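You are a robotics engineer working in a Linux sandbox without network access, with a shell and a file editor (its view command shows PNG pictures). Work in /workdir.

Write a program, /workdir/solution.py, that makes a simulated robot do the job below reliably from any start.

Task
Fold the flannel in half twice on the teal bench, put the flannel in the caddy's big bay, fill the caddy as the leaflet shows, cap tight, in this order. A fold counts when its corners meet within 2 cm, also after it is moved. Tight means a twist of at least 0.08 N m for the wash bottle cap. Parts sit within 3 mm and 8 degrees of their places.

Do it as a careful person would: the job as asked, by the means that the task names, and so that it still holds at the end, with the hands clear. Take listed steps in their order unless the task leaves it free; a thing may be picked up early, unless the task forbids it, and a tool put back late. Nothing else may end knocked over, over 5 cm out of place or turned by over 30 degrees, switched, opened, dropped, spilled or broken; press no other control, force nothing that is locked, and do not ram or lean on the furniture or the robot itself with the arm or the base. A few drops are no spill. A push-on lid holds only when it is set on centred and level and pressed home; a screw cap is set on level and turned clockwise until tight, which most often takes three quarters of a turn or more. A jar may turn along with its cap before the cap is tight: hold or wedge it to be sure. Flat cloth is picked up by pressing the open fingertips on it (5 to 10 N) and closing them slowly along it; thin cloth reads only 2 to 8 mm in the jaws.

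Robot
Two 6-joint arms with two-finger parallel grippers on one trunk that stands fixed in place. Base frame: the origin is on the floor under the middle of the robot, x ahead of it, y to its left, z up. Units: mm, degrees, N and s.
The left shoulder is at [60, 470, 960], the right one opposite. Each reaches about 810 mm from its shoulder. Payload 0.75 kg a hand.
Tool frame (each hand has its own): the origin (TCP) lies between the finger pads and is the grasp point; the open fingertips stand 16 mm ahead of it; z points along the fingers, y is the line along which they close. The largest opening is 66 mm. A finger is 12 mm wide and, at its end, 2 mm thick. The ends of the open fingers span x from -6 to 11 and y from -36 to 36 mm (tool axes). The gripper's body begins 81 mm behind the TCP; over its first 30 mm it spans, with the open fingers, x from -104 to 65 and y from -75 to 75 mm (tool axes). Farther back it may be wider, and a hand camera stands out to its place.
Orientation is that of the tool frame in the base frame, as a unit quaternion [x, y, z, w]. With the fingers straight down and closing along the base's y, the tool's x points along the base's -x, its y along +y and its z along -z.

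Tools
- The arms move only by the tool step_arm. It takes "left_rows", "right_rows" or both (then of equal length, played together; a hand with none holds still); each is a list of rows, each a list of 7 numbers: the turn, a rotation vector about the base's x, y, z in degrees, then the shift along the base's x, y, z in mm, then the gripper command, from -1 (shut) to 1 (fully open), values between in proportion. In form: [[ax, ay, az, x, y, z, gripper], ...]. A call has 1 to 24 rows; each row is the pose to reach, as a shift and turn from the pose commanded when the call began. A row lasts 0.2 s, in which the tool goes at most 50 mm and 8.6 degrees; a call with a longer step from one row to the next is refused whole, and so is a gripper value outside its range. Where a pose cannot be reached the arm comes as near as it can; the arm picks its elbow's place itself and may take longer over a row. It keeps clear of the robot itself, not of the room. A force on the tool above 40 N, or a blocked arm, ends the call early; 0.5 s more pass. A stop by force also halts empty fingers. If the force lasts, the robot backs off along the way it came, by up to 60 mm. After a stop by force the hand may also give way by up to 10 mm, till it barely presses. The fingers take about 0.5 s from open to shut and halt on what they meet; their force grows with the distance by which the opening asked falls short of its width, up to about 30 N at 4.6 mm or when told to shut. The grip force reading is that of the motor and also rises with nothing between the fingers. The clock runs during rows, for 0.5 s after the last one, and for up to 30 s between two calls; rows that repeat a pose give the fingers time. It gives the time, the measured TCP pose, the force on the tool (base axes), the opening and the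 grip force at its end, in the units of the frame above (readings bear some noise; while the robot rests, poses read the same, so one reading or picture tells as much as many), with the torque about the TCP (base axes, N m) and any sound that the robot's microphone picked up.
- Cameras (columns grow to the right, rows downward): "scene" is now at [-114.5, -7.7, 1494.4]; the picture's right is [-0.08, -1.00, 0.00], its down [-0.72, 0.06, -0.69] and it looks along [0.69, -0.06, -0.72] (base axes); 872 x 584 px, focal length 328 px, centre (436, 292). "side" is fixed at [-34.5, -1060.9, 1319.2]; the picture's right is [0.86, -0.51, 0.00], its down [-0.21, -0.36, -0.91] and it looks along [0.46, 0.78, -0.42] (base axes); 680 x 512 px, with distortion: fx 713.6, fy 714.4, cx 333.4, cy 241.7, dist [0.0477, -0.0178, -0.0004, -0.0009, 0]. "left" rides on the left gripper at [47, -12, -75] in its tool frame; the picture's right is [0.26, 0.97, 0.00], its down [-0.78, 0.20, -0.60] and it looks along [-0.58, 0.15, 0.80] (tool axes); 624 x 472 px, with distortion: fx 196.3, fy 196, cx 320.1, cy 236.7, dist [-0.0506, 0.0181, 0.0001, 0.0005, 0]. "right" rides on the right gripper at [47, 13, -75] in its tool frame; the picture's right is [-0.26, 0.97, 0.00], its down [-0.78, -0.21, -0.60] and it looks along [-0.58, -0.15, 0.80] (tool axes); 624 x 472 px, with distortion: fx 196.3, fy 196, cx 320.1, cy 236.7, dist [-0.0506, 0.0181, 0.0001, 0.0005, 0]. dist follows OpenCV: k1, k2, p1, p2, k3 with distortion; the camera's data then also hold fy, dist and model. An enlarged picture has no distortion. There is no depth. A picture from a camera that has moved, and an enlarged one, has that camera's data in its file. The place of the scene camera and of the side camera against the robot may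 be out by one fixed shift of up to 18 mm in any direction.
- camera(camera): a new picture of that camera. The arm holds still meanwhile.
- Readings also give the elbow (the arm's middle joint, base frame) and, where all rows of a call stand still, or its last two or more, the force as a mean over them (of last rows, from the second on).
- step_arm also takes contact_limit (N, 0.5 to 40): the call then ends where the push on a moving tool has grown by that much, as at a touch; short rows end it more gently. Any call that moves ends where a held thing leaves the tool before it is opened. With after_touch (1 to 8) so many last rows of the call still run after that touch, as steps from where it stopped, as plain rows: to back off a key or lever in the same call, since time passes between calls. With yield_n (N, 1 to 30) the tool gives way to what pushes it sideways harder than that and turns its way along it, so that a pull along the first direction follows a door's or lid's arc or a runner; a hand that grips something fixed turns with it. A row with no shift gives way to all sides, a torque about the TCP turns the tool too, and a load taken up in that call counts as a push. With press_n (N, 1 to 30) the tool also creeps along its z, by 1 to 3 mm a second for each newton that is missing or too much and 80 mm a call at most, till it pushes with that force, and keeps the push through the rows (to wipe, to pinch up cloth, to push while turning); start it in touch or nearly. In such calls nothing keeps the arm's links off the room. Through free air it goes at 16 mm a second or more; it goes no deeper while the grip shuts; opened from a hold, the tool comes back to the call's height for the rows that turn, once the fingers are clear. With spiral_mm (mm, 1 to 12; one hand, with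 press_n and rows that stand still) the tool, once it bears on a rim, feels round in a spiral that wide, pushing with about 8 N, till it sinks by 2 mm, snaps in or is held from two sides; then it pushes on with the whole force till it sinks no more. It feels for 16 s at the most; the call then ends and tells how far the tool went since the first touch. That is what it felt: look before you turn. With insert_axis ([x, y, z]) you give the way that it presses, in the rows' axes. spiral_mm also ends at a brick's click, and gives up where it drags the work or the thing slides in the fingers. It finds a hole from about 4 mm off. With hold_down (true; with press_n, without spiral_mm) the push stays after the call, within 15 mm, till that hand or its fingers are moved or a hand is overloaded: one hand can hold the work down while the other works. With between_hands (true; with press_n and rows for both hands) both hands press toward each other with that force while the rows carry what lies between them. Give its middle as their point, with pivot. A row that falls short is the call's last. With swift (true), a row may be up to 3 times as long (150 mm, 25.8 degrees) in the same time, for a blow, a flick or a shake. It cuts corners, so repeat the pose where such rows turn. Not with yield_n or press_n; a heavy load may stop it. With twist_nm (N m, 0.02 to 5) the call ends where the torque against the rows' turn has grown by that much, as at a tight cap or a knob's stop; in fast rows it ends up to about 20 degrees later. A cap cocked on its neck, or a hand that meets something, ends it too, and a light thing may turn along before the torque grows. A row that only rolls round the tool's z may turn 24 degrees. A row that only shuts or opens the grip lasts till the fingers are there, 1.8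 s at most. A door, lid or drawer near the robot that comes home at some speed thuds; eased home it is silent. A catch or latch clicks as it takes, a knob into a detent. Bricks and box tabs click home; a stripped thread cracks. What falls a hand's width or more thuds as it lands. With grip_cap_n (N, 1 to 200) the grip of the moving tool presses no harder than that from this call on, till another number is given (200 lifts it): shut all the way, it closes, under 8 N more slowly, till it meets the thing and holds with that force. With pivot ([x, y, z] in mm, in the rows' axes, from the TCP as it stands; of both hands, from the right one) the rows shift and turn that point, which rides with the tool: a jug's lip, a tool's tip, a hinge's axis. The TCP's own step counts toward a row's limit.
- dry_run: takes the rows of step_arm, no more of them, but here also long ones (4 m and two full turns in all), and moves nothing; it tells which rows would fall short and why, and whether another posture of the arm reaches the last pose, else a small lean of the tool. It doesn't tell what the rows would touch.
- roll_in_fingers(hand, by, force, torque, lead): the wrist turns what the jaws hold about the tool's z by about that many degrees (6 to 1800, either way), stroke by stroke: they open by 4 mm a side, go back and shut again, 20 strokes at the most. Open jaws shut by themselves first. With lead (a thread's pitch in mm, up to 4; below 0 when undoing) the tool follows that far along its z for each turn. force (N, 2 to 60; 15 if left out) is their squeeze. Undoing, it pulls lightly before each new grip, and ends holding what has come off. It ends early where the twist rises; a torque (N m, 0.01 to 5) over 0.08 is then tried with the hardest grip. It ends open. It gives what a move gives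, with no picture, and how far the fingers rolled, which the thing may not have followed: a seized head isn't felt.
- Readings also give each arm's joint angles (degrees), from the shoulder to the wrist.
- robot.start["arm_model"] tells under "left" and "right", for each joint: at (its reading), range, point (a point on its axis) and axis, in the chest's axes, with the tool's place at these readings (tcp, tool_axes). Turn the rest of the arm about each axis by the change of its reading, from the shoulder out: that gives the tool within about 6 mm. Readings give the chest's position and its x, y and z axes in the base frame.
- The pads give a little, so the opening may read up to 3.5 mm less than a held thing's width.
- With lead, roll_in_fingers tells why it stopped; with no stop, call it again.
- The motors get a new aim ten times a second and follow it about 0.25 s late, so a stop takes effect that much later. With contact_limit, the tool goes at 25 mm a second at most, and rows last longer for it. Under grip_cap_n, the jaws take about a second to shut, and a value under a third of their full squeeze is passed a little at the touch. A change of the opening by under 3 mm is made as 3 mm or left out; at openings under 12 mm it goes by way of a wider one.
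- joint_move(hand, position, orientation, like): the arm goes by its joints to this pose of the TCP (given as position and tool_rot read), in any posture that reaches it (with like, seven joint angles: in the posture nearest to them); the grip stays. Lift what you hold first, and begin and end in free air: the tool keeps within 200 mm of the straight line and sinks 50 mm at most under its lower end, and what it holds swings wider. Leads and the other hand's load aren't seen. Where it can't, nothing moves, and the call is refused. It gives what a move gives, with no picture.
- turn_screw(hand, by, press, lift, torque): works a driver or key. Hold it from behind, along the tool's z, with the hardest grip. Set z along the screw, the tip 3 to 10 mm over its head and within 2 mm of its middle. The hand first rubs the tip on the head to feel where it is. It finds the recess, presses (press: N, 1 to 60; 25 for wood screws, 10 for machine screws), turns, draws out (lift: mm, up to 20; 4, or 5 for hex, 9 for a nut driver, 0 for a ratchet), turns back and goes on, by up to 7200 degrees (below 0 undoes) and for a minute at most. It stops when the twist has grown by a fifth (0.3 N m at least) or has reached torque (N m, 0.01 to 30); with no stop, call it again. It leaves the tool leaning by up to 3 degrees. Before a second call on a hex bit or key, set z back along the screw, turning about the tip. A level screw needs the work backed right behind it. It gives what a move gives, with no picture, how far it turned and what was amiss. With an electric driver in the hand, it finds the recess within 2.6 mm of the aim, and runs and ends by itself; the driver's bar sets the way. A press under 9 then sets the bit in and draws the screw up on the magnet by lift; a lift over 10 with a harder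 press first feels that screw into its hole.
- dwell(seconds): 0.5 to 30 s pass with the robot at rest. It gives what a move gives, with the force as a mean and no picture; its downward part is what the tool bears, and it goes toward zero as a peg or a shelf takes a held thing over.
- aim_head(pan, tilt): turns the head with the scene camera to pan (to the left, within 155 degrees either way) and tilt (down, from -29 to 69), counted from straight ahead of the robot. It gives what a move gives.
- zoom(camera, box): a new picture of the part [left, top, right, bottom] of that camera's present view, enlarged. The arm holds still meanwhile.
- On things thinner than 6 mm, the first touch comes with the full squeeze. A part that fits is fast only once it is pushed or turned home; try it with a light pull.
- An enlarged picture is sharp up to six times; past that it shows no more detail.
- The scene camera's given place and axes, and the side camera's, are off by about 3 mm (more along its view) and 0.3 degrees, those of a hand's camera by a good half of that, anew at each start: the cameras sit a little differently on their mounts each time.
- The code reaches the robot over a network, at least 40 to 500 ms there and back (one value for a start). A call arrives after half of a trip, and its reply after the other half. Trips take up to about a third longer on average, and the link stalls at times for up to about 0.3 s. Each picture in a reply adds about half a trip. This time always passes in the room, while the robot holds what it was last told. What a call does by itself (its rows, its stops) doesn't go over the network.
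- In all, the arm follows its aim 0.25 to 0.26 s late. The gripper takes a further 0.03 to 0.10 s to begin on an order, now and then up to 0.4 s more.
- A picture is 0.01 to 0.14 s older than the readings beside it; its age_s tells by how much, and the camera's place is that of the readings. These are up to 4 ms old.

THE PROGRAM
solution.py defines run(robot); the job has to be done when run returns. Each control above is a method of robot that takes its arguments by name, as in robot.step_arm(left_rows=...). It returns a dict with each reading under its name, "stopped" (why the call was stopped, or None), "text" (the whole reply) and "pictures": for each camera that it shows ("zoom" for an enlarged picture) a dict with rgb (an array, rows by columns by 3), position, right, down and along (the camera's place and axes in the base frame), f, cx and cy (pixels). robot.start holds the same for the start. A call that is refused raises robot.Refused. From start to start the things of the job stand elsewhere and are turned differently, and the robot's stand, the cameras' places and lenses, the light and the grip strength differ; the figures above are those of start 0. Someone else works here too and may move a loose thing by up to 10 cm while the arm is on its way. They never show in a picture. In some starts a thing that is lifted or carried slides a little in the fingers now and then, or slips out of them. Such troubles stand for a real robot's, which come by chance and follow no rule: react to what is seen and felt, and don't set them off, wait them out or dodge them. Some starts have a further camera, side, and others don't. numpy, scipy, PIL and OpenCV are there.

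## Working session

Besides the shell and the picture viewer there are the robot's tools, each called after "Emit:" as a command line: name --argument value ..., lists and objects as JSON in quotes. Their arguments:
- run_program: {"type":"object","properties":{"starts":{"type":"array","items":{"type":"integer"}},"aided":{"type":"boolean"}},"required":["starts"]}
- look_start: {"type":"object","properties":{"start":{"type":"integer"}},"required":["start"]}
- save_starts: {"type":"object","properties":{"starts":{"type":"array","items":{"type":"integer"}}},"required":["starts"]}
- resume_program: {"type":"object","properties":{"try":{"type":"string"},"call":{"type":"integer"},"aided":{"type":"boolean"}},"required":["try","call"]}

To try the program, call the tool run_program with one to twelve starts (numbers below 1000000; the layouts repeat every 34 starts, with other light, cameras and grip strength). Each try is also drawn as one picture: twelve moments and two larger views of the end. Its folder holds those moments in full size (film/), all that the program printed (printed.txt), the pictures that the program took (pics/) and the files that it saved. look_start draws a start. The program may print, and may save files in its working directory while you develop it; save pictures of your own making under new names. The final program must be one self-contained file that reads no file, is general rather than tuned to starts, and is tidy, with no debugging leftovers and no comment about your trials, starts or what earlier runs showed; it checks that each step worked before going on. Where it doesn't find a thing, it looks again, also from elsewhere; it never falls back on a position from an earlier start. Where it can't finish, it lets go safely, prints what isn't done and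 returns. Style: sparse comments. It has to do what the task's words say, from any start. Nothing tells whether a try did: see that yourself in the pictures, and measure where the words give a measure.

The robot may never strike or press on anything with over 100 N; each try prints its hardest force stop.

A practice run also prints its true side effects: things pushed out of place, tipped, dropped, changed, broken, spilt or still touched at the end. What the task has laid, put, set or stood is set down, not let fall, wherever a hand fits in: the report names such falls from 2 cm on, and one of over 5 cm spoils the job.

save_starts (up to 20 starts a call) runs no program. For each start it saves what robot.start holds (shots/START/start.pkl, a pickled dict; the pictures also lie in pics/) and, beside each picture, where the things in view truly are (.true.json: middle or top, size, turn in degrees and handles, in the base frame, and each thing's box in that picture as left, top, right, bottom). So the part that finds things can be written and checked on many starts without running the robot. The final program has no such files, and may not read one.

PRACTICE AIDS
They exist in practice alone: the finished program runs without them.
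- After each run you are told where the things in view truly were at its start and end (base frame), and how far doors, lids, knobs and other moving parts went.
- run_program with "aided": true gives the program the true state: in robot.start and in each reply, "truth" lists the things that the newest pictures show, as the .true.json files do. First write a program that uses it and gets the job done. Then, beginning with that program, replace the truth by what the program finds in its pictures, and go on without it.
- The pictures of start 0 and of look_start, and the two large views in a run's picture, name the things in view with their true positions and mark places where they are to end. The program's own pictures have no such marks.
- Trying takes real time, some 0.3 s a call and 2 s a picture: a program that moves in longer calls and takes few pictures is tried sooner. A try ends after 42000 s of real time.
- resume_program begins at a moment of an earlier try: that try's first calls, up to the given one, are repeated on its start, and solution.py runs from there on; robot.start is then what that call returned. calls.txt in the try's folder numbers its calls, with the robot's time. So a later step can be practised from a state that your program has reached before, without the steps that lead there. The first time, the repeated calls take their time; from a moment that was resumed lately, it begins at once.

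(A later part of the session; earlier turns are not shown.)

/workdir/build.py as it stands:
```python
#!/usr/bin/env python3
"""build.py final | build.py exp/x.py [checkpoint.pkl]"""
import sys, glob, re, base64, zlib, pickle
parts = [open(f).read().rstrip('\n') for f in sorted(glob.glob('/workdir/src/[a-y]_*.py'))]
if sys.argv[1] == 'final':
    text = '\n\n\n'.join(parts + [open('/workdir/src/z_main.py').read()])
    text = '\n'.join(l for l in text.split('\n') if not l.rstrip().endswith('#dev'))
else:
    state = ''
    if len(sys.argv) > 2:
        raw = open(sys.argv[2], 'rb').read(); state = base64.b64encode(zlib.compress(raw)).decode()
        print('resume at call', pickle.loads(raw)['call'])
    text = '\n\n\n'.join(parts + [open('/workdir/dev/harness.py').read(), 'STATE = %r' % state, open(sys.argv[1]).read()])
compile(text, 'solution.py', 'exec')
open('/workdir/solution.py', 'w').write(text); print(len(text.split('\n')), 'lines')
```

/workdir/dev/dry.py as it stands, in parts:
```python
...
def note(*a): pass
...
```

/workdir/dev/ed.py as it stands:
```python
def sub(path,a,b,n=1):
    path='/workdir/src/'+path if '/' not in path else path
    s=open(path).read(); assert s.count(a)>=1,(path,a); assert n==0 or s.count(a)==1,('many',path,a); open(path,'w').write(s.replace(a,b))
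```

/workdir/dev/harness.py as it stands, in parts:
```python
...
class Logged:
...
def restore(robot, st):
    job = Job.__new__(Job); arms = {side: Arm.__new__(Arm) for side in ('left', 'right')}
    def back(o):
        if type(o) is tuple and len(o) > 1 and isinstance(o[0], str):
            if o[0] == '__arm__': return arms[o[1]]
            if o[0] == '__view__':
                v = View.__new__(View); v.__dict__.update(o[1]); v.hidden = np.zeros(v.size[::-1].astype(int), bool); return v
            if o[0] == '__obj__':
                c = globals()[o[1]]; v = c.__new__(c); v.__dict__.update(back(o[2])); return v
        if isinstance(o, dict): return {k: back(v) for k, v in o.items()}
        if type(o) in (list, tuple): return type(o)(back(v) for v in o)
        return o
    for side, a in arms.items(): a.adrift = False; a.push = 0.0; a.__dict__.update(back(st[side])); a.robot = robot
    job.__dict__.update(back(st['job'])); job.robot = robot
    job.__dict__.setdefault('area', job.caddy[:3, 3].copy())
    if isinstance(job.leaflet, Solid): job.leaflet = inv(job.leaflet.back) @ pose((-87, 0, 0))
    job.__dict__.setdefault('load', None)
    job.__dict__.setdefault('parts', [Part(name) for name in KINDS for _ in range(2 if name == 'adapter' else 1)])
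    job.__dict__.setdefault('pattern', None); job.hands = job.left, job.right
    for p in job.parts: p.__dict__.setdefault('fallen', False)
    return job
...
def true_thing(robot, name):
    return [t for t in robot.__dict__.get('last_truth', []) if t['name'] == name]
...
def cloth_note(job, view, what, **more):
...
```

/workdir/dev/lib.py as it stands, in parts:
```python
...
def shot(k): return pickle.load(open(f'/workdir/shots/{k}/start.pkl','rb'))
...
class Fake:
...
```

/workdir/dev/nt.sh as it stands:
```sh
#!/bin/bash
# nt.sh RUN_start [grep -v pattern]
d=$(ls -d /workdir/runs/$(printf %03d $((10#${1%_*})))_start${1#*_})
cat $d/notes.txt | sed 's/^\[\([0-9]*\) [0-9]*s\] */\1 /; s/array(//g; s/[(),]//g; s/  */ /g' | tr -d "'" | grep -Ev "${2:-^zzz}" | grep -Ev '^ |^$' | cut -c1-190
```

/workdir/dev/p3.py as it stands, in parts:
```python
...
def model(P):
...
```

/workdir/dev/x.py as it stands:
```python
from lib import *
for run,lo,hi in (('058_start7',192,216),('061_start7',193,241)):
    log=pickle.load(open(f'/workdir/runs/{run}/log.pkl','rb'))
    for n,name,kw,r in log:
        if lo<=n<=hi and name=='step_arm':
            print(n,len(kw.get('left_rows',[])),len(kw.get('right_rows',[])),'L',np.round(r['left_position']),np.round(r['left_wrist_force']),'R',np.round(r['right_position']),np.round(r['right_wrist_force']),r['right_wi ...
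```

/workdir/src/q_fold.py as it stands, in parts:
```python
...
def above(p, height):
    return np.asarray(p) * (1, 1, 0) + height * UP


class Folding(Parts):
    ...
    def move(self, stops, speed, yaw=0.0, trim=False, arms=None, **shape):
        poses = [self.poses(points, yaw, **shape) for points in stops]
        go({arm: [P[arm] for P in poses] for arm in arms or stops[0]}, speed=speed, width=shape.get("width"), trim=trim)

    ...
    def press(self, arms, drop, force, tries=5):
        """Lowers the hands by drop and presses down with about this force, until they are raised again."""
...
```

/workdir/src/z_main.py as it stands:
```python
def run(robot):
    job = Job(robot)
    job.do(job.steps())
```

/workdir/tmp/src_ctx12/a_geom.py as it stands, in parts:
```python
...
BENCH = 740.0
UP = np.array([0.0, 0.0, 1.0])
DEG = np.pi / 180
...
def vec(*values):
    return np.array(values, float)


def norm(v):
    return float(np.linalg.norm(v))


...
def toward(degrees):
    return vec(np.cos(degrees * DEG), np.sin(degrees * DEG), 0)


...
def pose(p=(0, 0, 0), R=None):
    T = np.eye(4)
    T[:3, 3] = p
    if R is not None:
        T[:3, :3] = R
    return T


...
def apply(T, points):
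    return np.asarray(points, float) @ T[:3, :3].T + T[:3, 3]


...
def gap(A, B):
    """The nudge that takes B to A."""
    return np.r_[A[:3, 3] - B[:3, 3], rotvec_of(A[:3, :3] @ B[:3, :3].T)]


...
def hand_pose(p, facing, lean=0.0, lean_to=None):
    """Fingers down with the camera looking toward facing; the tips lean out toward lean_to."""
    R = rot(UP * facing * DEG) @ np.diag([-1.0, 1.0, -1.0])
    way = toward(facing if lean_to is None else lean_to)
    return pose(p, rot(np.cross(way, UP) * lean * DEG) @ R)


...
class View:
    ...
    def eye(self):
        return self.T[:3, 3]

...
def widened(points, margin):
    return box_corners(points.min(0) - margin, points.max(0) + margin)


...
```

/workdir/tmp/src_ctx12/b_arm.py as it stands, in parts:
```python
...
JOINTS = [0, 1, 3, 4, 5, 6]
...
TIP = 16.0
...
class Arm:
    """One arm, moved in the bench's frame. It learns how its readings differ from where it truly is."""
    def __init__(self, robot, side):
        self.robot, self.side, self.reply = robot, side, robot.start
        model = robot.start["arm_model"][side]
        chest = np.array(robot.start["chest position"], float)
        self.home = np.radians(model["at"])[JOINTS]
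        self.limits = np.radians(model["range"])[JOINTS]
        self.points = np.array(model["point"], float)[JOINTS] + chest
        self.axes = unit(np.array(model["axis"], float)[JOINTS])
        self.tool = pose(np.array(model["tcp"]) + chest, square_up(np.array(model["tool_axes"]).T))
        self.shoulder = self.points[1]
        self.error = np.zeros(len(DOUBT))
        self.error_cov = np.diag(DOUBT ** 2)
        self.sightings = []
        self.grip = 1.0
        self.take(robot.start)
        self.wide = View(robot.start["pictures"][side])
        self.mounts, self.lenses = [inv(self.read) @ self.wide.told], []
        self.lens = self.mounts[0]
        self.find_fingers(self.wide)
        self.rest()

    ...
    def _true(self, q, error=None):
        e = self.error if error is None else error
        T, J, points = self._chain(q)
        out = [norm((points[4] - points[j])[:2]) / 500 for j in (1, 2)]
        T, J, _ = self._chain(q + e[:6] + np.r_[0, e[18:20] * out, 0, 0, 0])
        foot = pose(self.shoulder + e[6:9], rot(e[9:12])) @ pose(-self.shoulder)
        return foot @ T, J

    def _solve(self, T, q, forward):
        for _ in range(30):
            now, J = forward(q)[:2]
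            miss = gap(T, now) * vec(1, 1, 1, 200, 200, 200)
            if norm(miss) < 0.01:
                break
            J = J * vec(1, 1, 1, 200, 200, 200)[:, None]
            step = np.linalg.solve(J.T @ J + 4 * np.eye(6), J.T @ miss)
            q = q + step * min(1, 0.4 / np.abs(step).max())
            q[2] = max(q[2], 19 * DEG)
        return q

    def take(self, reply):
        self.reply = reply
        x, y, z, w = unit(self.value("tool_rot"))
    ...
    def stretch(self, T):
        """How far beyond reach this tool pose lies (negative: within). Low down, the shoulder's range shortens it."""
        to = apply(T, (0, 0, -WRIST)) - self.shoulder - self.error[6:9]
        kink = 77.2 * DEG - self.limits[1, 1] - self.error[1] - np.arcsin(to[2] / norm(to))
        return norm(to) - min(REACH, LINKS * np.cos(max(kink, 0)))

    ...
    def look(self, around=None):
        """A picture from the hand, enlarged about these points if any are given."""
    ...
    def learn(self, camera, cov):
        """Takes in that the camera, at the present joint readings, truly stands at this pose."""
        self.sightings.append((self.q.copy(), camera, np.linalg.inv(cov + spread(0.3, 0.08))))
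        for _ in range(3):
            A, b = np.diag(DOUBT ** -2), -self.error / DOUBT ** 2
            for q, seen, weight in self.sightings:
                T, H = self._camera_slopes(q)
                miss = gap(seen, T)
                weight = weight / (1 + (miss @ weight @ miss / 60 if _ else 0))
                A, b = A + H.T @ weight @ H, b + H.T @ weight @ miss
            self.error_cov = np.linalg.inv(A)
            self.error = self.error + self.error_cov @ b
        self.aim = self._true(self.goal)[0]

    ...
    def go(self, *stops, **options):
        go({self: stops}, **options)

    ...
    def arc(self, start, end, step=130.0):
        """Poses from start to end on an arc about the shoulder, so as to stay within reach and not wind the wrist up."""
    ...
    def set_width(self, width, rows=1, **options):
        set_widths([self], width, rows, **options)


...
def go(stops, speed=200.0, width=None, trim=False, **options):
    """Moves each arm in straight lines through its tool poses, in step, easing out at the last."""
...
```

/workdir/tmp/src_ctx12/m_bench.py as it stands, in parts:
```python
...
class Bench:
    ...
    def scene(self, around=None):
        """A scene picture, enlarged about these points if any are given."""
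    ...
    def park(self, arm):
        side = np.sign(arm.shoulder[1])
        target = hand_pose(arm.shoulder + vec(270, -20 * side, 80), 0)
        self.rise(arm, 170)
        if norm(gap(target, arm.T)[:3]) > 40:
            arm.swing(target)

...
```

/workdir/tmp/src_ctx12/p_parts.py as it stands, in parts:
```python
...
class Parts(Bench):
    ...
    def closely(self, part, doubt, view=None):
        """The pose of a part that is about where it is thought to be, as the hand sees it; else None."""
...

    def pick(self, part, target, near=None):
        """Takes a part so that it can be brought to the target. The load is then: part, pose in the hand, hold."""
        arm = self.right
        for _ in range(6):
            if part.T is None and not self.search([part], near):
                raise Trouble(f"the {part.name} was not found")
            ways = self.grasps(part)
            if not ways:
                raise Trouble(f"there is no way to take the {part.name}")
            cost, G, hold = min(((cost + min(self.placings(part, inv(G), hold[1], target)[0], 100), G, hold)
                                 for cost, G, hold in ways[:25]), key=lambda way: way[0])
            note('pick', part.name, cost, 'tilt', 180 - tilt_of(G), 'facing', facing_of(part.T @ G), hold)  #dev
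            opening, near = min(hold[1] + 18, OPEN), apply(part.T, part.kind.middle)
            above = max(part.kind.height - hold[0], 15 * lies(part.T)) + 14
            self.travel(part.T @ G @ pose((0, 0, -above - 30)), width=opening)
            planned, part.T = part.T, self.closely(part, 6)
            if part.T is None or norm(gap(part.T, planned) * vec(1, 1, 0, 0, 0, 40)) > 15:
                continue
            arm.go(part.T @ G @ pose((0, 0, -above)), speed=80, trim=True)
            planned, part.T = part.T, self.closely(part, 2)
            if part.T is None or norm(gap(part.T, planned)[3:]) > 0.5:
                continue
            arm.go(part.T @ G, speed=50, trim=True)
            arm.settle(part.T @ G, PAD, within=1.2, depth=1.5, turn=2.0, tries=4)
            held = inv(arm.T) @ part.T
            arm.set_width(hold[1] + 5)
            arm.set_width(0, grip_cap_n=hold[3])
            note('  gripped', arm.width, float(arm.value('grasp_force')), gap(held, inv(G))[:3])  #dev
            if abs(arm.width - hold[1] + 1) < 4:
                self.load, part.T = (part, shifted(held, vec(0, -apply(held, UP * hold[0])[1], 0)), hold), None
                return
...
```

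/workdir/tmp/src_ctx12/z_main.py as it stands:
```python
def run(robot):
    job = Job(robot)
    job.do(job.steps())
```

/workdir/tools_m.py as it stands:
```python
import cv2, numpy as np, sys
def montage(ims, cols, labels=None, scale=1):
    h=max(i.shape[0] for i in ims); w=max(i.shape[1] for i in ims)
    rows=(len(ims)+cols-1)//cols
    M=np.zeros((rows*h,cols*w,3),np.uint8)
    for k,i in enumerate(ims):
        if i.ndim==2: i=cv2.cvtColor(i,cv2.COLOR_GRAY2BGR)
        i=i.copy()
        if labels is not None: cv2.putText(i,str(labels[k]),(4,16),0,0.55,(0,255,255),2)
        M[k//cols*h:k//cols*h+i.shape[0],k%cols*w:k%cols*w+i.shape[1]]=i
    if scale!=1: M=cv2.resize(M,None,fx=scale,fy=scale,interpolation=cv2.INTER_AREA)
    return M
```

```bash
cd /workdir/dev; python3 - <<'E'
from ed import sub
sub('b_arm.py','''            J = J * vec(1, 1, 1, 200, 200, 200)[:, None]
            step = np.linalg.solve(J.T @ J + 4 * np.eye(6), J.T @ miss)
            q = q + step * min(1, 0.4 / np.abs(step).max())
''','''            J = J * vec(1, 1, 1, 200, 200, 200)[:, None]
            for elbow in (1, 0):
                J[:, 2] *= elbow
                step = np.linalg.solve(J.T @ J + 4 * np.eye(6), J.T @ miss)
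                if step[2] > 0 or q[2] > 19 * DEG:
                    break
            q = q + step * 0.4 / max(np.abs(step).max(), 0.4)
''')
sub('p_parts.py','''            planned, part.T = part.T, self.closely(part, 6)
            if part.T is None or norm(gap(part.T, planned) * vec(1, 1, 0, 0, 0, 40)) > 15:
                continue
            arm.go(part.T @ G @ pose((0, 0, -above)), speed=80, trim=True)
            planned, part.T = part.T, self.closely(part, 2)
            if part.T is None or norm(gap(part.T, planned)[3:]) > 0.5:
                continue
''','''            if not self.still_fits(part, G, 6):
                continue
            arm.go(part.T @ G @ pose((0, 0, -above)), speed=80, trim=True)
            if not self.still_fits(part, G, 2):
                continue
''')
sub('p_parts.py','''    def pick(self, part, target, near=None):''','''    def still_fits(self, part, G, doubt):
        """Brings the part's pose up to date from close by. Returns whether the planned grasp of it is still good."""
        planned, part.T = part.T, self.closely(part, doubt)
        if part.T is None or norm(gap(part.T, planned) * vec(1, 1, 0, 0, 0, 40)) > 15:
            return False
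        return self.right.stretch(part.T @ G) < 0

    def pick(self, part, target, near=None):''')
E
python3 - <<'E'
from lib import *
f=Fake(); f.start=shot(5); a=Arm(f,'right')
for r in (600,700,720,740,760,800):
    T=hand_pose(a.shoulder*(1,1,0)+toward(7)*r+UP*(BENCH+50),-38,48)
    q=a.q
    for P in a.arc(a.aim,T,40): q=a._solve(P,q,a._true)
    print(r,round(a.stretch(T)),gap(a._true(q)[0],T)/vec(1,1,1,DEG,DEG,DEG),np.degrees(q))
E
```

```text
600 -87 [-0. -0.  0.  0.  0.  0.] [ 18.96  50.09  77.47 -65.47  43.18 103.75]
700 10 [-0.52 -0.16  0.03  0.03 -0.09  0.09] [ 16.98  78.36  19.   -44.94  59.31  70.56]
720 29 [-11.35  -3.33   0.75   0.72  -1.99   1.98] [ 16.36  78.57  19.   -45.04  55.96  70.33]
740 49 [-22.75  -6.42   1.6    1.35  -3.85   3.81] [ 15.75  78.8   19.   -45.15  52.7   70.13]
760 68 [-34.77  -9.43   2.59   1.95  -5.66   5.57] [ 15.17  79.03  19.   -45.28  49.53  69.97]
800 107 [-60.77 -15.23   5.01   3.    -9.09   8.83] [ 14.06  79.5   19.   -45.6   43.61  69.75]
```

```bash
cd /workdir/dev; python3 - <<'E'
from ed import sub
sub('b_arm.py','''            for elbow in (1, 0):
                J[:, 2] *= elbow
                step = np.linalg.solve(J.T @ J + 4 * np.eye(6), J.T @ miss)
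                if step[2] > 0 or q[2] > 19 * DEG:
                    break
            q = q + step * 0.4 / max(np.abs(step).max(), 0.4)
            q[2] = max(q[2], 19 * DEG)
''','''            for _ in range(3):
                step = np.linalg.solve(J.T @ J + 4 * np.eye(6), J.T @ miss)
                blocked = (q <= low) & (step < 0) | (q >= high) & (step > 0)
                if not blocked.any():
                    break
                J[:, blocked] = 0
            q = np.clip(q + step * 0.4 / max(np.abs(step).max(), 0.4), low, high)
''')
sub('b_arm.py','''    def _solve(self, T, q, forward):
''','''    def _solve(self, T, q, forward):
        """The joint angles, on from q, that come nearest to this pose."""
        low, high = self.limits.T
''')
sub('b_arm.py','''        self.limits = np.radians(model["range"])[JOINTS]
''','''        self.limits = np.radians(model["range"])[JOINTS]
        self.limits[2, 0] = 19 * DEG
''')
sub('../dev/harness.py','''a.__dict__.update(back(st[side])); a.robot = robot''','''a.__dict__.update(back(st[side])); a.robot = robot; a.limits[2, 0] = 19 * DEG''')
E
python3 - <<'E'
from lib import *
f=Fake(); f.start=shot(5); a=Arm(f,'right')
for r in (600,680,690,700,720,740,760,800):
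    T=hand_pose(a.shoulder*(1,1,0)+toward(7)*r+UP*(BENCH+50),-38,48)
    q=a.q
    for P in a.arc(a.aim,T,40): q=a._solve(P,q,a._true)
    print(r,round(a.stretch(T)),gap(a._true(q)[0],T)/vec(1,1,1,DEG,DEG,DEG),np.degrees(q))
E
```

```text
600 -87 [-0. -0.  0.  0.  0.  0.] [ 18.96  50.09  77.47 -65.47  43.18 103.75]
680 -10 [-0. -0. -0.  0. -0.  0.] [ 17.33  67.66  40.82 -50.62  52.21  80.79]
690 0 [-2.08 -0.64  0.62  0.2  -0.29  0.38] [ 17.08  70.    35.95 -49.12  53.13  78.17]
700 10 [-7.5  -2.25  2.21  0.7  -1.04  1.32] [ 16.72  70.    35.79 -48.96  51.67  77.73]
720 29 [-23.07  -5.84  67.15   7.64   5.27   3.08] [ 14.22  70.    19.   -30.08  64.62  57.06]
740 49 [-35.68  -8.74  69.83   8.09   3.64   4.58] [ 13.77  70.    19.   -29.58  62.16  56.3 ]
760 68 [-48.75 -11.55  72.68   8.49   2.05   6.02] [ 13.34  70.    19.   -29.08  59.8   55.54]
800 107 [-70.64 -17.09  19.16   4.57  -8.17   9.58] [ 13.6   70.    34.78 -47.69  38.52  74.27]
```

```bash
cd /workdir/dev; python3 - <<'E'
from ed import sub
sub('b_arm.py','''        low, high = self.limits.T
        for _ in range(30):
            now, J = forward(q)[:2]
            miss = gap(T, now) * vec(1, 1, 1, 200, 200, 200)
            if norm(miss) < 0.01:
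                break
''','''        (low, high), tried = self.limits.T, []
        for _ in range(30):
            now, J = forward(q)[:2]
            miss = gap(T, now) * vec(1, 1, 1, 200, 200, 200)
            tried.append((norm(miss), q))
            if norm(miss) < 0.01:
                break
''')
sub('b_arm.py','''            q = np.clip(q + step * 0.4 / max(np.abs(step).max(), 0.4), low, high)
        return q
''','''            q = np.clip(q + step * 0.4 / max(np.abs(step).max(), 0.4), low, high)
        return min(tried, key=lambda pair: pair[0])[1]
''')
E
python3 - <<'E'
from lib import *
f=Fake(); f.start=shot(5); a=Arm(f,'right')
for r in (600,680,690,700,710,720,740,760,800):
    T=hand_pose(a.shoulder*(1,1,0)+toward(7)*r+UP*(BENCH+50),-38,48)
    q=a.q
    for P in a.arc(a.aim,T,40): q=a._solve(P,q,a._true)
    print(r,round(a.stretch(T)),gap(a._true(q)[0],T)/vec(1,1,1,DEG,DEG,DEG),np.degrees(q))
E
./nt.sh 083_47 'press|sight|tips|shut|TRUE|settle' | cut -c1-160 | sed -n '/stowed/,$p'
```

```text
600 -87 [-0. -0.  0.  0.  0.  0.] [ 18.96  50.09  77.47 -65.47  43.18 103.75]
680 -10 [-0. -0. -0.  0. -0.  0.] [ 17.33  67.66  40.82 -50.62  52.21  80.79]
690 0 [-2.08 -0.64  0.62  0.2  -0.29  0.38] [ 17.08  70.    35.95 -49.12  53.13  78.17]
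700 10 [-7.5  -2.25  2.21  0.7  -1.04  1.32] [ 16.72  70.    35.79 -48.96  51.67  77.73]
710 19 [-13.07  -3.84   3.81   1.18  -1.79   2.25] [ 16.36  70.    35.65 -48.81  50.22  77.32]
720 29 [-33.35  16.03  18.76   2.06   2.83   2.7 ] [ 18.04  69.66  31.3  -42.14  56.91  70.02]
740 49 [-52.63  13.68  18.76   2.05   2.83   2.7 ] [ 18.03  69.97  30.67 -42.    57.15  69.75]
760 68 [-73.44   9.75  17.51   1.92   2.64   2.52] [ 17.99  69.43  32.13 -42.7   56.48  70.76]
800 107 [-70.64 -17.09  19.16   4.57  -8.17   9.58] [ 13.6   70.    34.78 -47.69  38.52  74.27]
189 CHECKPOINT stowed
190 stock bottle 0.75 0.80 126 [ 324.99 -278.48 739.82] [ 0. -0. 1.]
190 stock velvet brush 0.94 0.83 212 [ 249.94 -322.55 740.3 ] [0. 0. 1.]
190 stock weight 0.72 0.66 125 [ 355.36 -423.21 739.8 ] [-0. 0. 1.]
190 stock stylus brush 0.96 0.92 54 [ 384.79 -260.14 739.88] [-0. 0. 1.]
190 stock stand 0.93 0.94 105 [ 493.6 -236.47 739.93] [-0. -0. 1.]
190 stock adapter 0.96 0.83 88 [ 402.1 -324.19 740.03] [-0. -0. 1.]
190 stock adapter 0.86 0.89 87 [ 643.8 -256.99 740.04] [-0. -0. 1.]
190 stock cap 0.83 0.94 46 [ 609.6 -398.54 739.99] [-0. 0. 1.]
190 pick weight 0.45 tilt 0.00 facing 14.99 29 28 True 30 0
192 closely weight 0.76 0.77 281 [ 1.13 -2.13 -3.25 0.02 0.12 0. ]
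194 closely weight 0.68 0.70 263 [-0.15 0.27 0.36 -0.05 0.01 -0. ]
199 gripped 26.90 32.80 [ 0.97 -0.42 -1.03]
203 in hand weight 0.80 0.69 181 [ 0. -0.03 -2.59 -0.23 -0.59 -0.03]
203 caddy 0.84 206 [-0.51 0.05 0.16 0.01 -0.24 -0.07]
211 entered [-1.73 -2.1 7.18] 17.50 [-2.2 -4.9 -1.4]
212 down [-1.03 -0.43 -0.43] [0.2 0.8 3.9]
215 caddy 0.85 277 [-0.38 -0.63 0.28 -0.04 -0.21 0.13]
215 closely weight 0.81 0.73 263 [ 0.38 0.54 -2.12 0. -0.1 -0. ]
215 SEATED weight -2.12
215 CHECKPOINT part1
215 pick adapter 22.46 tilt 0.00 facing -30.00 9.5 38 True 20 0
217 closely adapter 1.00 0.78 156 [ 1.18 -1.75 -1.61 -0.14 -0.05 -0. ]
219 closely adapter 0.99 0.75 155 [-0.31 0.02 0.09 -0.15 -0.08 -0. ]
222 gripped 37.10 17.40 [ 0.52 -0.46 0.8 ]
225 in hand adapter 0.97 0.76 129 [ 0.38 -0.26 -1.44 0.17 -1.23 -0.01]
225 caddy 0.73 245 [-0.27 -0.06 0.81 -0.04 -0.26 0.03]
227 entered [ 0.26 0.47 21.65] 29.50 [0.5 0.1 1.5]
228 down [ 0.18 0.28 -0.17] [0.5 0.8 2.2]
231 caddy 0.77 290 [ 0.01 -0.03 0.44 -0.09 -0.2 0.02]
231 closely adapter 1.00 0.80 162 [ 0.33 0.04 -0.17 0.21 -0.07 0. ]
231 SEATED adapter -0.38
231 CHECKPOINT part2
231 pick adapter 29.70 tilt 30.00 facing 44.98 9.5 38 True 20 0
233 closely adapter 1.00 0.84 168 [ 1.61 -2.19 -0.78 0.06 -0.18 0. ]
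235 closely adapter 1.00 0.81 163 [-0.14 -0.02 -0.26 -0.04 -0.17 -0. ]
239 gripped 36.90 17.80 [-0.33 0.19 -1.17]
243 in hand adapter 0.89 0.79 106 [-0.7 -0.27 0.56 -0.02 0.11 0.02]
243 caddy 0.89 275 [-1.28 0.49 0.43 0.07 0.01 0.16]
248 entered [1.8 4.03 9.82] 11.50 [-2. -1.6 10.2]
250 in hand adapter 0.92 0.84 111 [ 0.09 -0. -0.23 -0.18 1.67 0.11]
250 caddy 0.90 280 [0.12 0.01 0.4 0.07 0.03 0. ]
252 entered [ 0.49 -0. 4.29] 11.50 [ 0.4 -0.7 2.5]
253 down [ 0.79 0.25 -0.83] [-0.4 0.5 2. ]
256 caddy 0.85 273 [-0.24 -0.13 0.07 -0.04 0.1 -0.02]
256 closely adapter 0.94 0.83 164 [-1.1 -0.45 0.24 -0.02 0.08 0. ]
256 SEATED adapter 0.05
256 CHECKPOINT part3
256 pick stylus brush 1.94 tilt 0.00 facing 30.01 27.5 24.6 True 15 0
258 closely stylus brush 0.93 0.97 98 [ 1.2 -1.19 -1.1 -0. -0.02 -0. ]
260 closely stylus brush 0.91 0.98 103 [-0.24 -0.14 -0.13 -0.03 -0. 0. ]
263 gripped 23.60 15.80 [ 0.95 -0.74 0.09]
266 in hand stylus brush 0.93 0.69 45 [ 0.17 -0.12 -1.72 0.07 0.26 0. ]
266 caddy 0.81 240 [ 1.48 -0.69 0.7 0.08 -0.21 -0.25]
274 entered [ 0.5 -0.72 7.31] 15.00 [0. 0.4 2.5]
275 down [ 0.31 -0.44 -0.45] [-1. 0. 7.9]
278 caddy 0.82 243 [ 0.4 0.11 0.51 0.05 -0.15 -0. ]
278 closely stylus brush 1.00 0.81 85 [ 0.06 -0.07 1.72 0.01 -0.02 0. ]
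278 SEATED stylus brush 1.43
278 CHECKPOINT part4
278 pick velvet brush 27.87 tilt 8.00 facing -78.19 22 34 False 20 0
280 closely velvet brush 0.92 0.85 223 [ 0.93 -2.34 -4.43 -0.05 -0.08 -0.16]
282 closely velvet brush 0.93 0.89 250 [-0.44 0.1 0.01 0.09 0.02 -0.02]
285 gripped 33.30 18.60 [-0.53 -0.58 -0.87]
289 in hand velvet brush 0.54 0.75 207 [ 0.72 -0.3 -0.4 -0.05 2.49 -0.1 ]
289 caddy 0.93 141 [-0.45 0.46 -0.05 0.03 -0.01 0.18]
292 entered [ 0.06 -0.4 1.26] 9.00 [-0.8 -0.5 4.3]
293 down [ 0.57 -1.22 -2.02] [-1.9 -6.4 2.6]
296 caddy 0.89 161 [0.12 0.5 0.01 0.1 0.07 0. ]
296 closely velvet brush 0.41 0.79 260 [-0.19 0.65 -0.16 -0.25 -0.05 -0.06]
296 SEATED velvet brush -0.38
296 CHECKPOINT part5
296 pick bottle 3.98 tilt 0.00 facing 6.22 48 36 False 15 0
298 closely bottle 0.72 0.75 211 [ 1.39 -0.59 -2.31 -0.01 -0.49 -0.3 ]
300 closely bottle 0.73 0.75 224 [-0.08 -0.01 0. 0.28 -0.51 0.23]
304 gripped 34.80 15.80 [ 0.82 -1.08 0.81]
307 in hand bottle 0.60 0.67 159 [ 0.92 -0.69 -1.16 0.16 1.1 0.32]
307 caddy 0.86 154 [-0.25 -0.24 0.28 0.07 0.04 0.02]
311 entered [ 1.27 3.53 13.99] 15.00 [-1.7 -1.3 14.6]
313 in hand bottle 0.53 0.69 166 [-0.02 -0.24 0.03 0.16 -0.03 0.36]
313 caddy 0.85 141 [ 0.33 0.16 -0.02 0.07 0.02 -0.01]
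315 entered [ 0.61 -0.51 8.17] 15.00 [-0.1 0.5 1.8]
316 down [ 0.78 -0.06 -0.61] [ 1.6 -0.2 5.4]
319 caddy 0.76 214 [ 0.44 -0.51 0.63 -0.04 0.02 -0.1 ]
319 closely bottle 0.61 0.73 218 [ 0.52 0.42 1.74 0.39 -0.02 0.21]
319 SEATED bottle 1.03
319 CHECKPOINT part6
319 pick cap 0.74 tilt 0.00 facing -0.01 9.5 27 True 12 0
321 closely cap 0.97 0.91 91 [ 0.11 -1.5 1.1 -0.01 -0.01 -0. ]
323 closely cap 0.97 0.85 85 [ 0.04 -0.21 -0.35 0.02 -0.03 0. ]
326 gripped 26.30 9.50 [-0.53 -0.21 -1.01]
329 in hand cap 0.65 0.73 43 [-1.17 -0.26 -1.99 0.06 -0.01 0.01]
329 caddy 0.96 215 [-0.45 -0. 0.47 0.03 0.06 -0.06]
331 entered [ 0.99 -0.68 -1.51] 7.00 [0.3 1.2 3.3]
332 down [ 0.8 -0.21 -1.74] [2. 2.7 5.9]
335 caddy 0.95 216 [ 0.37 -0. 0.26 0.03 0.11 0.01]
335 closely cap 1.00 0.98 101 [-0.12 -0.83 2.68 -0.01 -0. -0. ]
335 SEATED cap 2.21
335 CHECKPOINT capon
337 caddy 0.90 171 [-0.07 -0.01 0.38 -0.03 0.12 -0.02]
337 closely cap 0.91 0.98 101 [-0.05 -0.69 2.59 0. 0. -0. ]
343 twist 230 False 225.39 26.00 [0.01 0.13 0.11] [2.5 4.9 0.3]
345 caddy 0.90 142 [-0.72 0.12 0.2 -0.01 0.01 0.05]
345 closely cap 1.00 0.74 75 [ 0.1 1. -1.19 -0.02 0.01 -0. ]
345 CAP -1.44 0 [-116.0 825.0 [258.0 -134.0 834.0] 0.0 754.0 [258.0 -134.0 794.0]]
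351 twist 230 False 225.39 25.20 [0. 0.14 0.08] [2.2 5. 0.9]
353 caddy 0.97 170 [-0.29 -0.01 0.19 -0.06 0.02 0.04]
353 closely cap 0.92 0.84 85 [-0.27 0.7 -2.5 -0.01 -0. -0. ]
353 CAP -2.79 0 [19.0 823.0 [257.0 -135.0 832.0] -2.0 754.0 [257.0 -135.0 794.0]]
361 twist 230 False 225.39 26.00 [-0.01 0.12 0.06] [ 2.7 5.4 -1. ]
363 caddy 0.95 127 [ 0.16 0.3 -0.08 -0.08 0.01 0.02]
363 closely cap 0.99 0.89 88 [ 0.06 0.39 -4.7 -0.03 -0.01 0. ]
363 CAP -4.73 0 [153.0 821.0 [258.0 -135.0 830.0] 0.0 754.0 [258.0 -135.0 794.0]]
369 STOP stopped in row 24 right hand: the torque grew by the amount asked; the commanded pose is now the measured one
369 twist 230 True 104.07 25.50 [ 0.03 0.01 -0.07] [-0.3 1.8 -0.6]
372 caddy 0.90 208 [ 0.53 -0.45 0.75 0.03 -0.07 -0.1 ]
372 closely cap 0.92 0.91 94 [-0.72 -0.79 -4.37 0.02 -0.01 -0. ]
372 CAP -4.92 1 [111.0 820.0 [257.0 -135.0 829.0] 0.0 754.0 [257.0 -135.0 794.0]]
376 STOP stopped in row 5 right hand: the torque grew by the amount asked; the commanded pose is now the measured one
376 twist 45 True 8.76 25.10 [ 0.05 -0.01 -0.09] [ 0.2 -0.3 0.3]
379 caddy 0.94 338 [ 0.2 0.12 0.91 0.01 -0.07 0.01]
379 closely cap 0.93 0.87 87 [ 0.14 -0.54 -4.35 0.01 -0.02 0. ]
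379 CAP -5.10 2 [111.0 820.0 [258.0 -135.0 829.0] 0.0 754.0 [258.0 -135.0 794.0]]
383 END wall 1129.22 cpu 37.13
```

```bash
cd /workdir
cat > exp/r1.py <<'E'
def true_corners(job):
    f = true_thing(job.robot, 'flannel')
    return np.array(f[0]['own_corners']) + job.off

def peek(job, P, what='look'):
    cloth_note(job, job.scene(widened(P, 70)), what)

def experiment(job):
    R = job.right
    peek(job, job.right.T[None, :3, 3] * (1, 1, 0) + UP * BENCH)
    A, D, C, B = P = true_corners(job)
    yaw = 0.0
    ahead, inward = toward(yaw), toward(yaw + 90)
    job.park(job.left)
    W = 32
    p = above(C + ahead * (1 - 3 - W) + inward * 14, 0)
    def at(h): return {R: above(p, h)}
    job.move([at(35)], 60, yaw, width=W)
    cloth_note(job, R.look(widened(P, 45)), 'hand')
    job.move([at(16)], 60, yaw, True, width=W)
    job.press([R], 12, 4)
    peek(job, P)
    cloth_note(job, R.look(widened(P, 45)), 'hand')
    R.set_width(W - 8, 2)
    peek(job, P)
    cloth_note(job, R.look(widened(P, 45)), 'hand')
    R.set_width(W + 2, 2)
    peek(job, P)
    job.move([at(40)], 60, yaw, width=W + 2)
    peek(job, P)
    cloth_note(job, R.look(widened(P, 45)), 'hand')
E
./build.py exp/r1.py runs/083_start63/ck_fold2.pkl; cat dev/kv2.py
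```

```text
resume at call 126
2288 lines
# kv2.py cols width RUN_start:call,call ... [crop=x0,y0,x1,y1 fractions]
from lib import *
cols,w=int(sys.argv[1]),int(sys.argv[2]); ims=[];names=[]
for a in sys.argv[3:]:
    rs,sel=a.split(':'); r,s=rs.split('_'); sel=sel.split(',')
    calls=[int(x) for x in sel if x.isdigit()] or None; whats=[x for x in sel if not x.isdigit()]
    for v,k in kept_views(int(r),int(s),calls):
        if whats and k.get('what') not in whats: continue
        im=bgr(v.rgb); ims.append(cv2.resize(im,(w,int(w*.68)),interpolation=cv2.INTER_AREA)); names.append(rs+' '+k['file'][-7:-4]+' '+str(k.get('what')))
save(montage(ims,cols,names,1.0)); print(len(ims))
```

Emit:
resume_program --try "083_start63" --call 126 --aided true

```text
start 63: the program ran to its end; ended at 298 s after 17 calls; force stops 0; side effects: none; picture: runs/084_start63/film.png
truly, at the start (base frame, mm): flannel middle [504.0, 295.0, 741.0], its own corners [[400.0, 491.0, 741.0], [312.0, 202.0, 741.0], [600.0, 107.0, 741.0], [689.0, 396.0, 743.0]], 100% lying open; teal bench top [620.0, 80.0, 740.0], turned -90.0 degrees; caddy's big bay top [551.0, -70.0, 748.0], turned -90.0 degrees; velvet record brush middle [423.0, -326.0, 758.0], turned -174.0 degrees; record wash bottle middle [437.0, -256.0, 780.0], turned 109.0 degrees; record weight middle [337.0, -250.0, 758.0], turned -115.0 degrees; spindle adapter middle [545.0, -431.0, 749.0], turned 11.0 degrees; spindle adapter middle [527.0, -244.0, 749.0], turned -9.0 degrees; stylus brush middle [650.0, -312.0, 760.0], turned -111.0 degrees; wash bottle cap middle [413.0, -438.0, 749.0], turned -100.0 degrees; record care caddy middle [485.0, -70.0, 761.0], turned -90.0 degrees; brush stand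 middle [595.0, -235.0, 749.0], turned 180.0 degrees
truly, at the end (base frame, mm): flannel middle [402.0, 150.0, 745.0], its own corners [[472.0, 75.0, 742.0], [480.0, 80.0, 743.0], [464.0, 77.0, 748.0], [470.0, 82.0, 741.0]], 27% lying open; teal bench top [620.0, 80.0, 740.0], turned -90.0 degrees; caddy's big bay top [551.0, -70.0, 748.0], turned -90.0 degrees; velvet record brush middle [423.0, -326.0, 758.0], turned -174.0 degrees; record wash bottle middle [437.0, -256.0, 780.0], turned 109.0 degrees; record weight middle [337.0, -250.0, 758.0], turned -115.0 degrees; spindle adapter middle [545.0, -431.0, 749.0], turned 11.0 degrees; spindle adapter middle [527.0, -244.0, 749.0], turned -9.0 degrees; stylus brush middle [650.0, -312.0, 760.0], turned -111.0 degrees; wash bottle cap middle [413.0, -438.0, 749.0], turned -100.0 degrees; record care caddy middle [485.0, -70.0, 761.0], turned -90.0 degrees; brush stand middle [595.0, -235.0, 749.0], turned 180.0 degrees; leaflet middle [826.0, -43.0, 873.0], turned -82.0 degrees
```

```bash
cd /workdir/dev; python3 corners.py 084_63; ./nt.sh 084_63 TRUE; python3 kv2.py 3 600 84_63:hand,look
```

```text
== 084_63
127 look      A[ 7 2 1]        D[ 2 9 2]        C[ 1 -5 17]      zB 1 max 21 (2d 14)
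134 look      A[ 6 2 1]        D[ 1 10 1]       C[ 3 -7 4]       zB 1 max 17 (2d 17)
137 look      A[ 6 2 1]        D[ 1 9 2]        C[  2 -16  3]    zB 1 max 25 (2d 25)
140 look      A[ 6 2 1]        D[ 2 9 2]        C[ 4 -8 7]       zB 1 max 18 (2d 17)
142 look      A[ 7 2 1]        D[ 2 10 2]       C[ 5 -6 7]       zB 1 max 17 (2d 16)
133 press [right 3.1 push 4.0 f 3.5 [-8.9 -9.9]]
143 END wall 62.65 cpu 1.07
9
```

View /workdir/tmp/a.png

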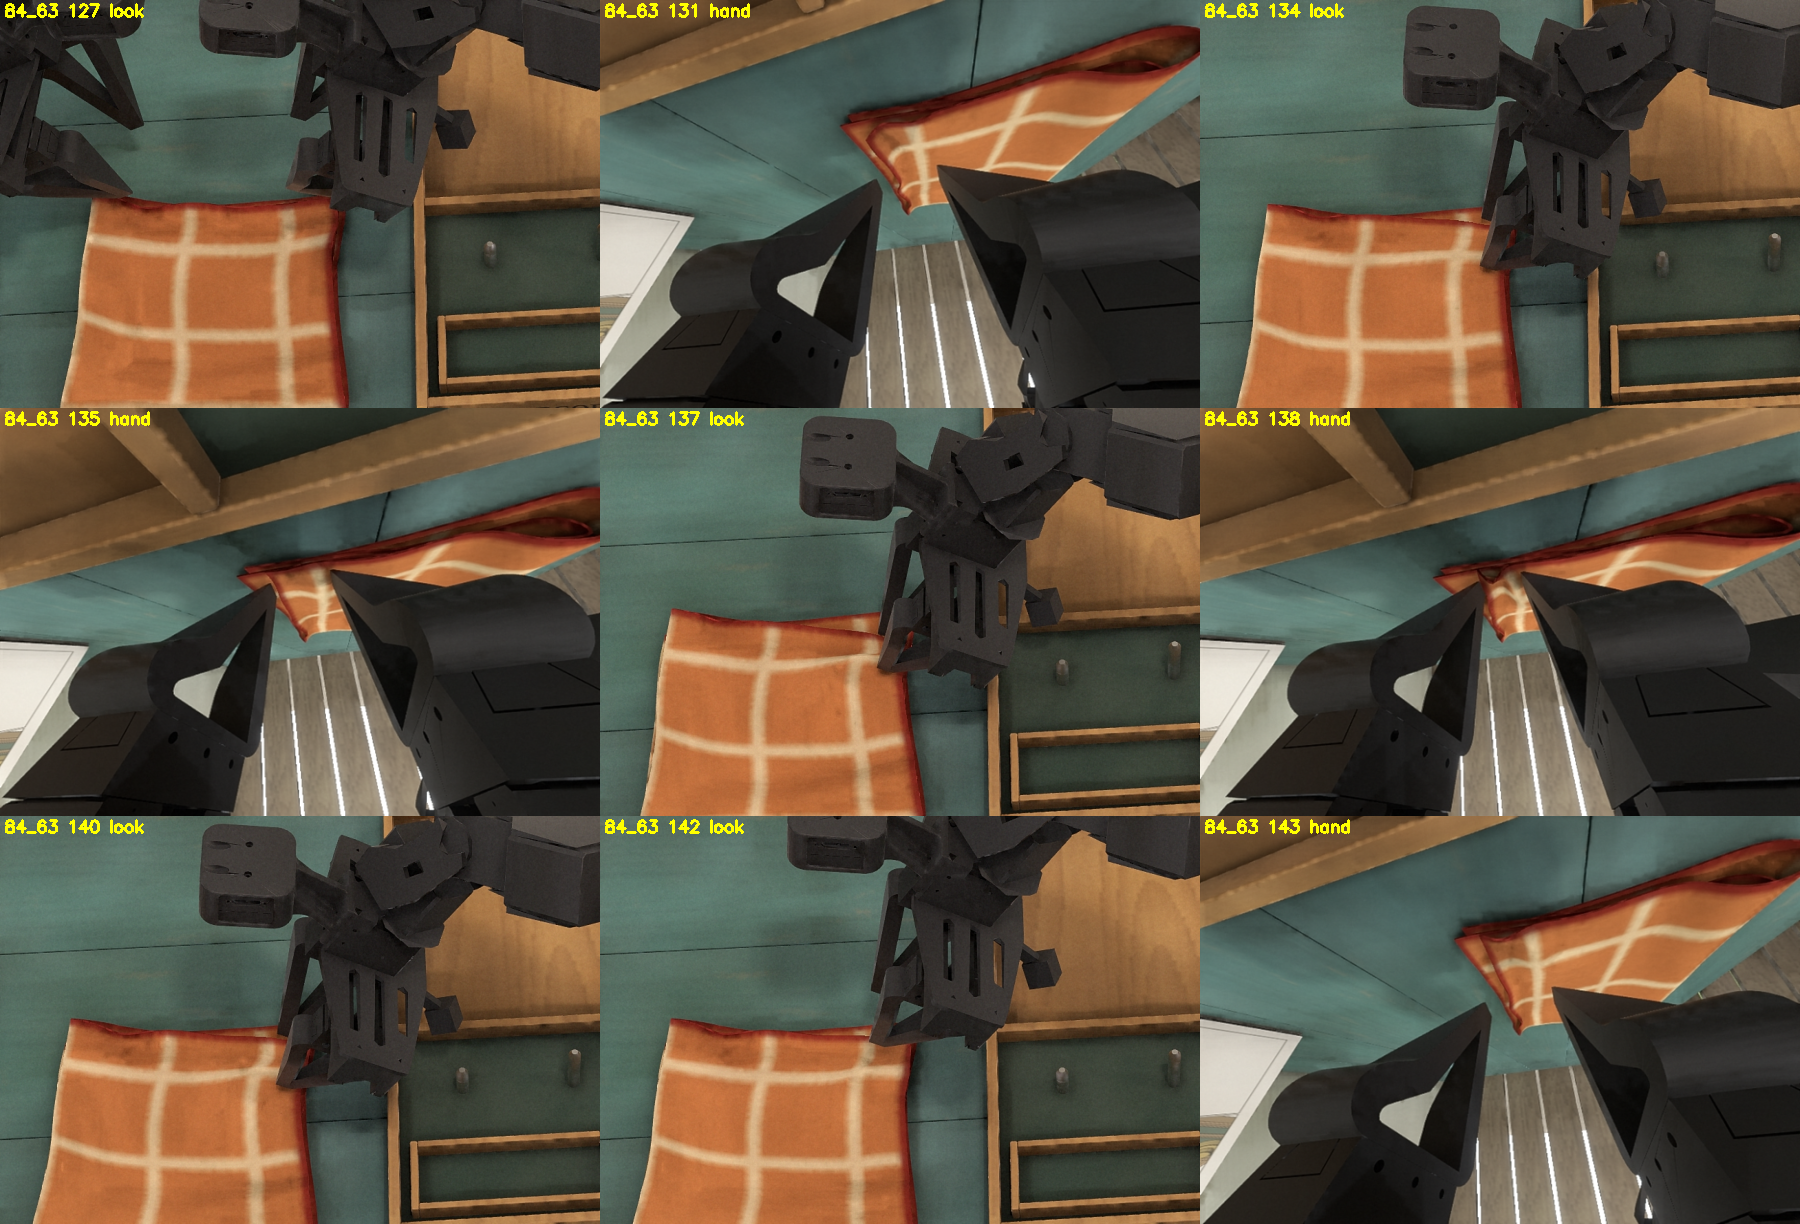

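```bash
cd /workdir; cat > exp/r2.py <<'E'
def true_corners(job):
    f = true_thing(job.robot, 'flannel')
    return np.array(f[0]['own_corners']) + job.off

def peek(job, P, what='look'):
    cloth_note(job, job.scene(widened(P, 70)), what)

def experiment(job):
    R = job.right
    peek(job, job.right.T[None, :3, 3] * (1, 1, 0) + UP * BENCH)
    A, D, C, B = P = true_corners(job)
    yaw = 0.0
    ahead, inward = toward(yaw), toward(yaw + 90)
    job.park(job.left)
    W = 34
    p = above(C + ahead * (-7 - W) + inward * 14, 0)
    def at(h, f=0): return {R: above(p + ahead * f, h)}
    job.move([at(35)], 60, yaw, width=W)
    job.move([at(16)], 60, yaw, True, width=W)
    job.press([R], 12, 4)
    peek(job, P)
    R.set_width(W - 8, 2)
    peek(job, P)
    cloth_note(job, R.look(widened(P, 45)), 'hand')
    R.set_width(W + 2, 2)
    peek(job, P)
    job.move([at(4, 6)], 20, yaw, width=W + 2)
    peek(job, P)
    job.move([at(4, 12)], 20, yaw, width=W + 2)
    peek(job, P)
    job.move([at(40, 12)], 60, yaw, width=W + 2)
    peek(job, P)
    cloth_note(job, R.look(widened(P, 45)), 'hand')
E
./build.py exp/r2.py runs/083_start63/ck_fold2.pkl
```

```text
resume at call 126
2290 lines
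```

Emit:
resume_program --try "083_start63" --call 126 --aided true

```text
start 63: the program ran to its end; ended at 301 s after 23 calls; force stops 0; side effects: none; picture: runs/085_start63/film.png
truly, at the start (base frame, mm): flannel middle [504.0, 295.0, 741.0], its own corners [[400.0, 491.0, 741.0], [312.0, 202.0, 741.0], [600.0, 107.0, 741.0], [689.0, 396.0, 743.0]], 100% lying open; teal bench top [620.0, 80.0, 740.0], turned -90.0 degrees; caddy's big bay top [551.0, -70.0, 748.0], turned -90.0 degrees; velvet record brush middle [423.0, -326.0, 758.0], turned -174.0 degrees; record wash bottle middle [437.0, -256.0, 780.0], turned 109.0 degrees; record weight middle [337.0, -250.0, 758.0], turned -115.0 degrees; spindle adapter middle [545.0, -431.0, 749.0], turned 11.0 degrees; spindle adapter middle [527.0, -244.0, 749.0], turned -9.0 degrees; stylus brush middle [650.0, -312.0, 760.0], turned -111.0 degrees; wash bottle cap middle [413.0, -438.0, 749.0], turned -100.0 degrees; record care caddy middle [485.0, -70.0, 761.0], turned -90.0 degrees; brush stand middle [595.0, -235.0, 749.0], turned 180.0 degrees
truly, at the end (base frame, mm): flannel middle [407.0, 149.0, 745.0], its own corners [[482.0, 78.0, 742.0], [489.0, 84.0, 743.0], [480.0, 82.0, 752.0], [480.0, 85.0, 741.0]], 27% lying open; teal bench top [620.0, 80.0, 740.0], turned -90.0 degrees; caddy's big bay top [551.0, -70.0, 748.0], turned -90.0 degrees; velvet record brush middle [423.0, -326.0, 758.0], turned -174.0 degrees; record wash bottle middle [437.0, -256.0, 780.0], turned 109.0 degrees; record weight middle [337.0, -250.0, 758.0], turned -115.0 degrees; spindle adapter middle [545.0, -431.0, 749.0], turned 11.0 degrees; spindle adapter middle [527.0, -244.0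, 749.0], turned -9.0 degrees; stylus brush middle [650.0, -312.0, 760.0], turned -111.0 degrees; wash bottle cap middle [413.0, -438.0, 749.0], turned -100.0 degrees; record care caddy middle [485.0, -70.0, 761.0], turned -90.0 degrees; brush stand middle [595.0, -235.0, 749.0], turned 180.0 degrees; leaflet middle [826.0, -43.0, 873.0], turned -82.0 degrees
```

```bash
cd /workdir/dev; python3 corners.py 085_63; ./nt.sh 085_63
```

```text
== 085_63
127 look      A[ 7 2 1]        D[ 2 9 2]        C[ 1 -5 17]      zB 1 max 21 (2d 14)
137 look      A[ 7 2 1]        D[ 1 9 2]        C[ 1 -2 3]       zB 0 max 11 (2d 11)
139 look      A[ 7 2 1]        D[ 1 8 2]        C[ 1 -1 3]       zB 0 max 9 (2d 9)
142 look      A[ 6 3 1]        D[ 1 10 2]       C[ 2 1 3]        zB 0 max 10 (2d 10)
144 look      A[ 7 3 1]        D[ 2 10 1]       C[ 3 2 3]        zB 1 max 10 (2d 10)
146 look      A[ 7 2 1]        D[ 2 9 2]        C[ 3 1 5]        zB 1 max 9 (2d 9)
148 look      A[ 7 2 1]        D[ 2 9 2]        C[ 3 0 11]       zB 1 max 13 (2d 9)
127 TRUE look [[477 74 2] [484 79 3] [470 80 18] [475 81 1]] top 24.00 AB 7 DC 21 max 21
132 press [right 3.4 push 4.0 f 2.7 [-7.7 -9. ]]
133 press [right 3.3 push 5.3 f 2.5 [-6.1 -8.3]]
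134 press [right 3.2 push 6.8 f 2.2 [-8.2 -9.8]]
135 press [right 3.2 push 8.6 f 1.8 [-0.9 -1.1]]
136 press [right 2.9 push 10.8 f 5.3 [-7.7 -8.5]]
137 TRUE look [[477 74 1] [484 80 2] [473 80 3] [475 81 0]] top 24.00 AB 7 DC 11 max 11
139 TRUE look [[473 74 1] [479 80 2] [470 80 3] [471 81 0]] top 24.00 AB 7 DC 9 max 9
140 TRUE hand [[473 74 1] [479 80 2] [470 80 3] [471 81 0]] top 24.00 AB 7 DC 9 max 9
142 TRUE look [[478 75 1] [485 80 2] [476 79 3] [475 81 0]] top 24.00 AB 7 DC 9 max 10
144 TRUE look [[480 76 2] [487 81 2] [479 80 4] [477 83 1]] top 23.00 AB 8 DC 8 max 10
146 TRUE look [[485 78 2] [492 84 3] [484 82 6] [483 85 1]] top 23.00 AB 7 DC 9 max 9
148 TRUE look [[485 78 2] [492 84 3] [483 82 12] [483 85 1]] top 23.00 AB 7 DC 13 max 13
149 TRUE hand [[485 78 2] [492 84 3] [483 82 12] [483 85 1]] top 23.00 AB 7 DC 13 max 13
149 END wall 78.07 cpu 0.85
```

```bash
cd /workdir
cat > exp/r3.py <<'E'
def true_corners(job):
    f = true_thing(job.robot, 'flannel')
    return np.array(f[0]['own_corners']) + job.off

def peek(job, P, what='look'):
    cloth_note(job, job.scene(widened(P, 70)), what)
    R = job.right
    note('   outer tip', apply(R.T, (4, R.width / 2, TIP)) - true_corners(job)[2], 'inner', apply(R.T, (4, -R.width / 2, TIP)) - true_corners(job)[2], R.width)

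def experiment(job):
    R = job.right
    peek(job, job.right.T[None, :3, 3] * (1, 1, 0) + UP * BENCH)
    A, D, C, B = P = true_corners(job)
    yaw = 0.0
    ahead, inward = toward(yaw), toward(yaw + 90)
    job.park(job.left)
    p = above(C + ahead * (3 - INSIDE - W) + inward * 14, 0)
    def at(h, f=0): return {R: above(p + ahead * f, h)}
    job.move([at(35, -12)], 60, yaw, width=W, dip=DIP)
    cloth_note(job, R.look(widened(P, 70)), 'hand')
    job.move([at(18, -12)], 60, yaw, True, width=W, dip=DIP)
    job.move([at(7)], 30, yaw, width=W, dip=DIP)
    job.press([R], 3, 4, 2)
    peek(job, P)
    R.set_width(W - CLOSE, 2)
    peek(job, P)
    R.set_width(W + MORE, 2)
    peek(job, P)
    job.move([at(40)], 60, yaw, width=W + MORE, dip=DIP)
    peek(job, P)
INSIDE, W, CLOSE, MORE, DIP = 6, 38, 14, 4, 0
E
./build.py exp/r3.py runs/083_start63/ck_fold2.pkl
```

```text
resume at call 126
2288 lines
```

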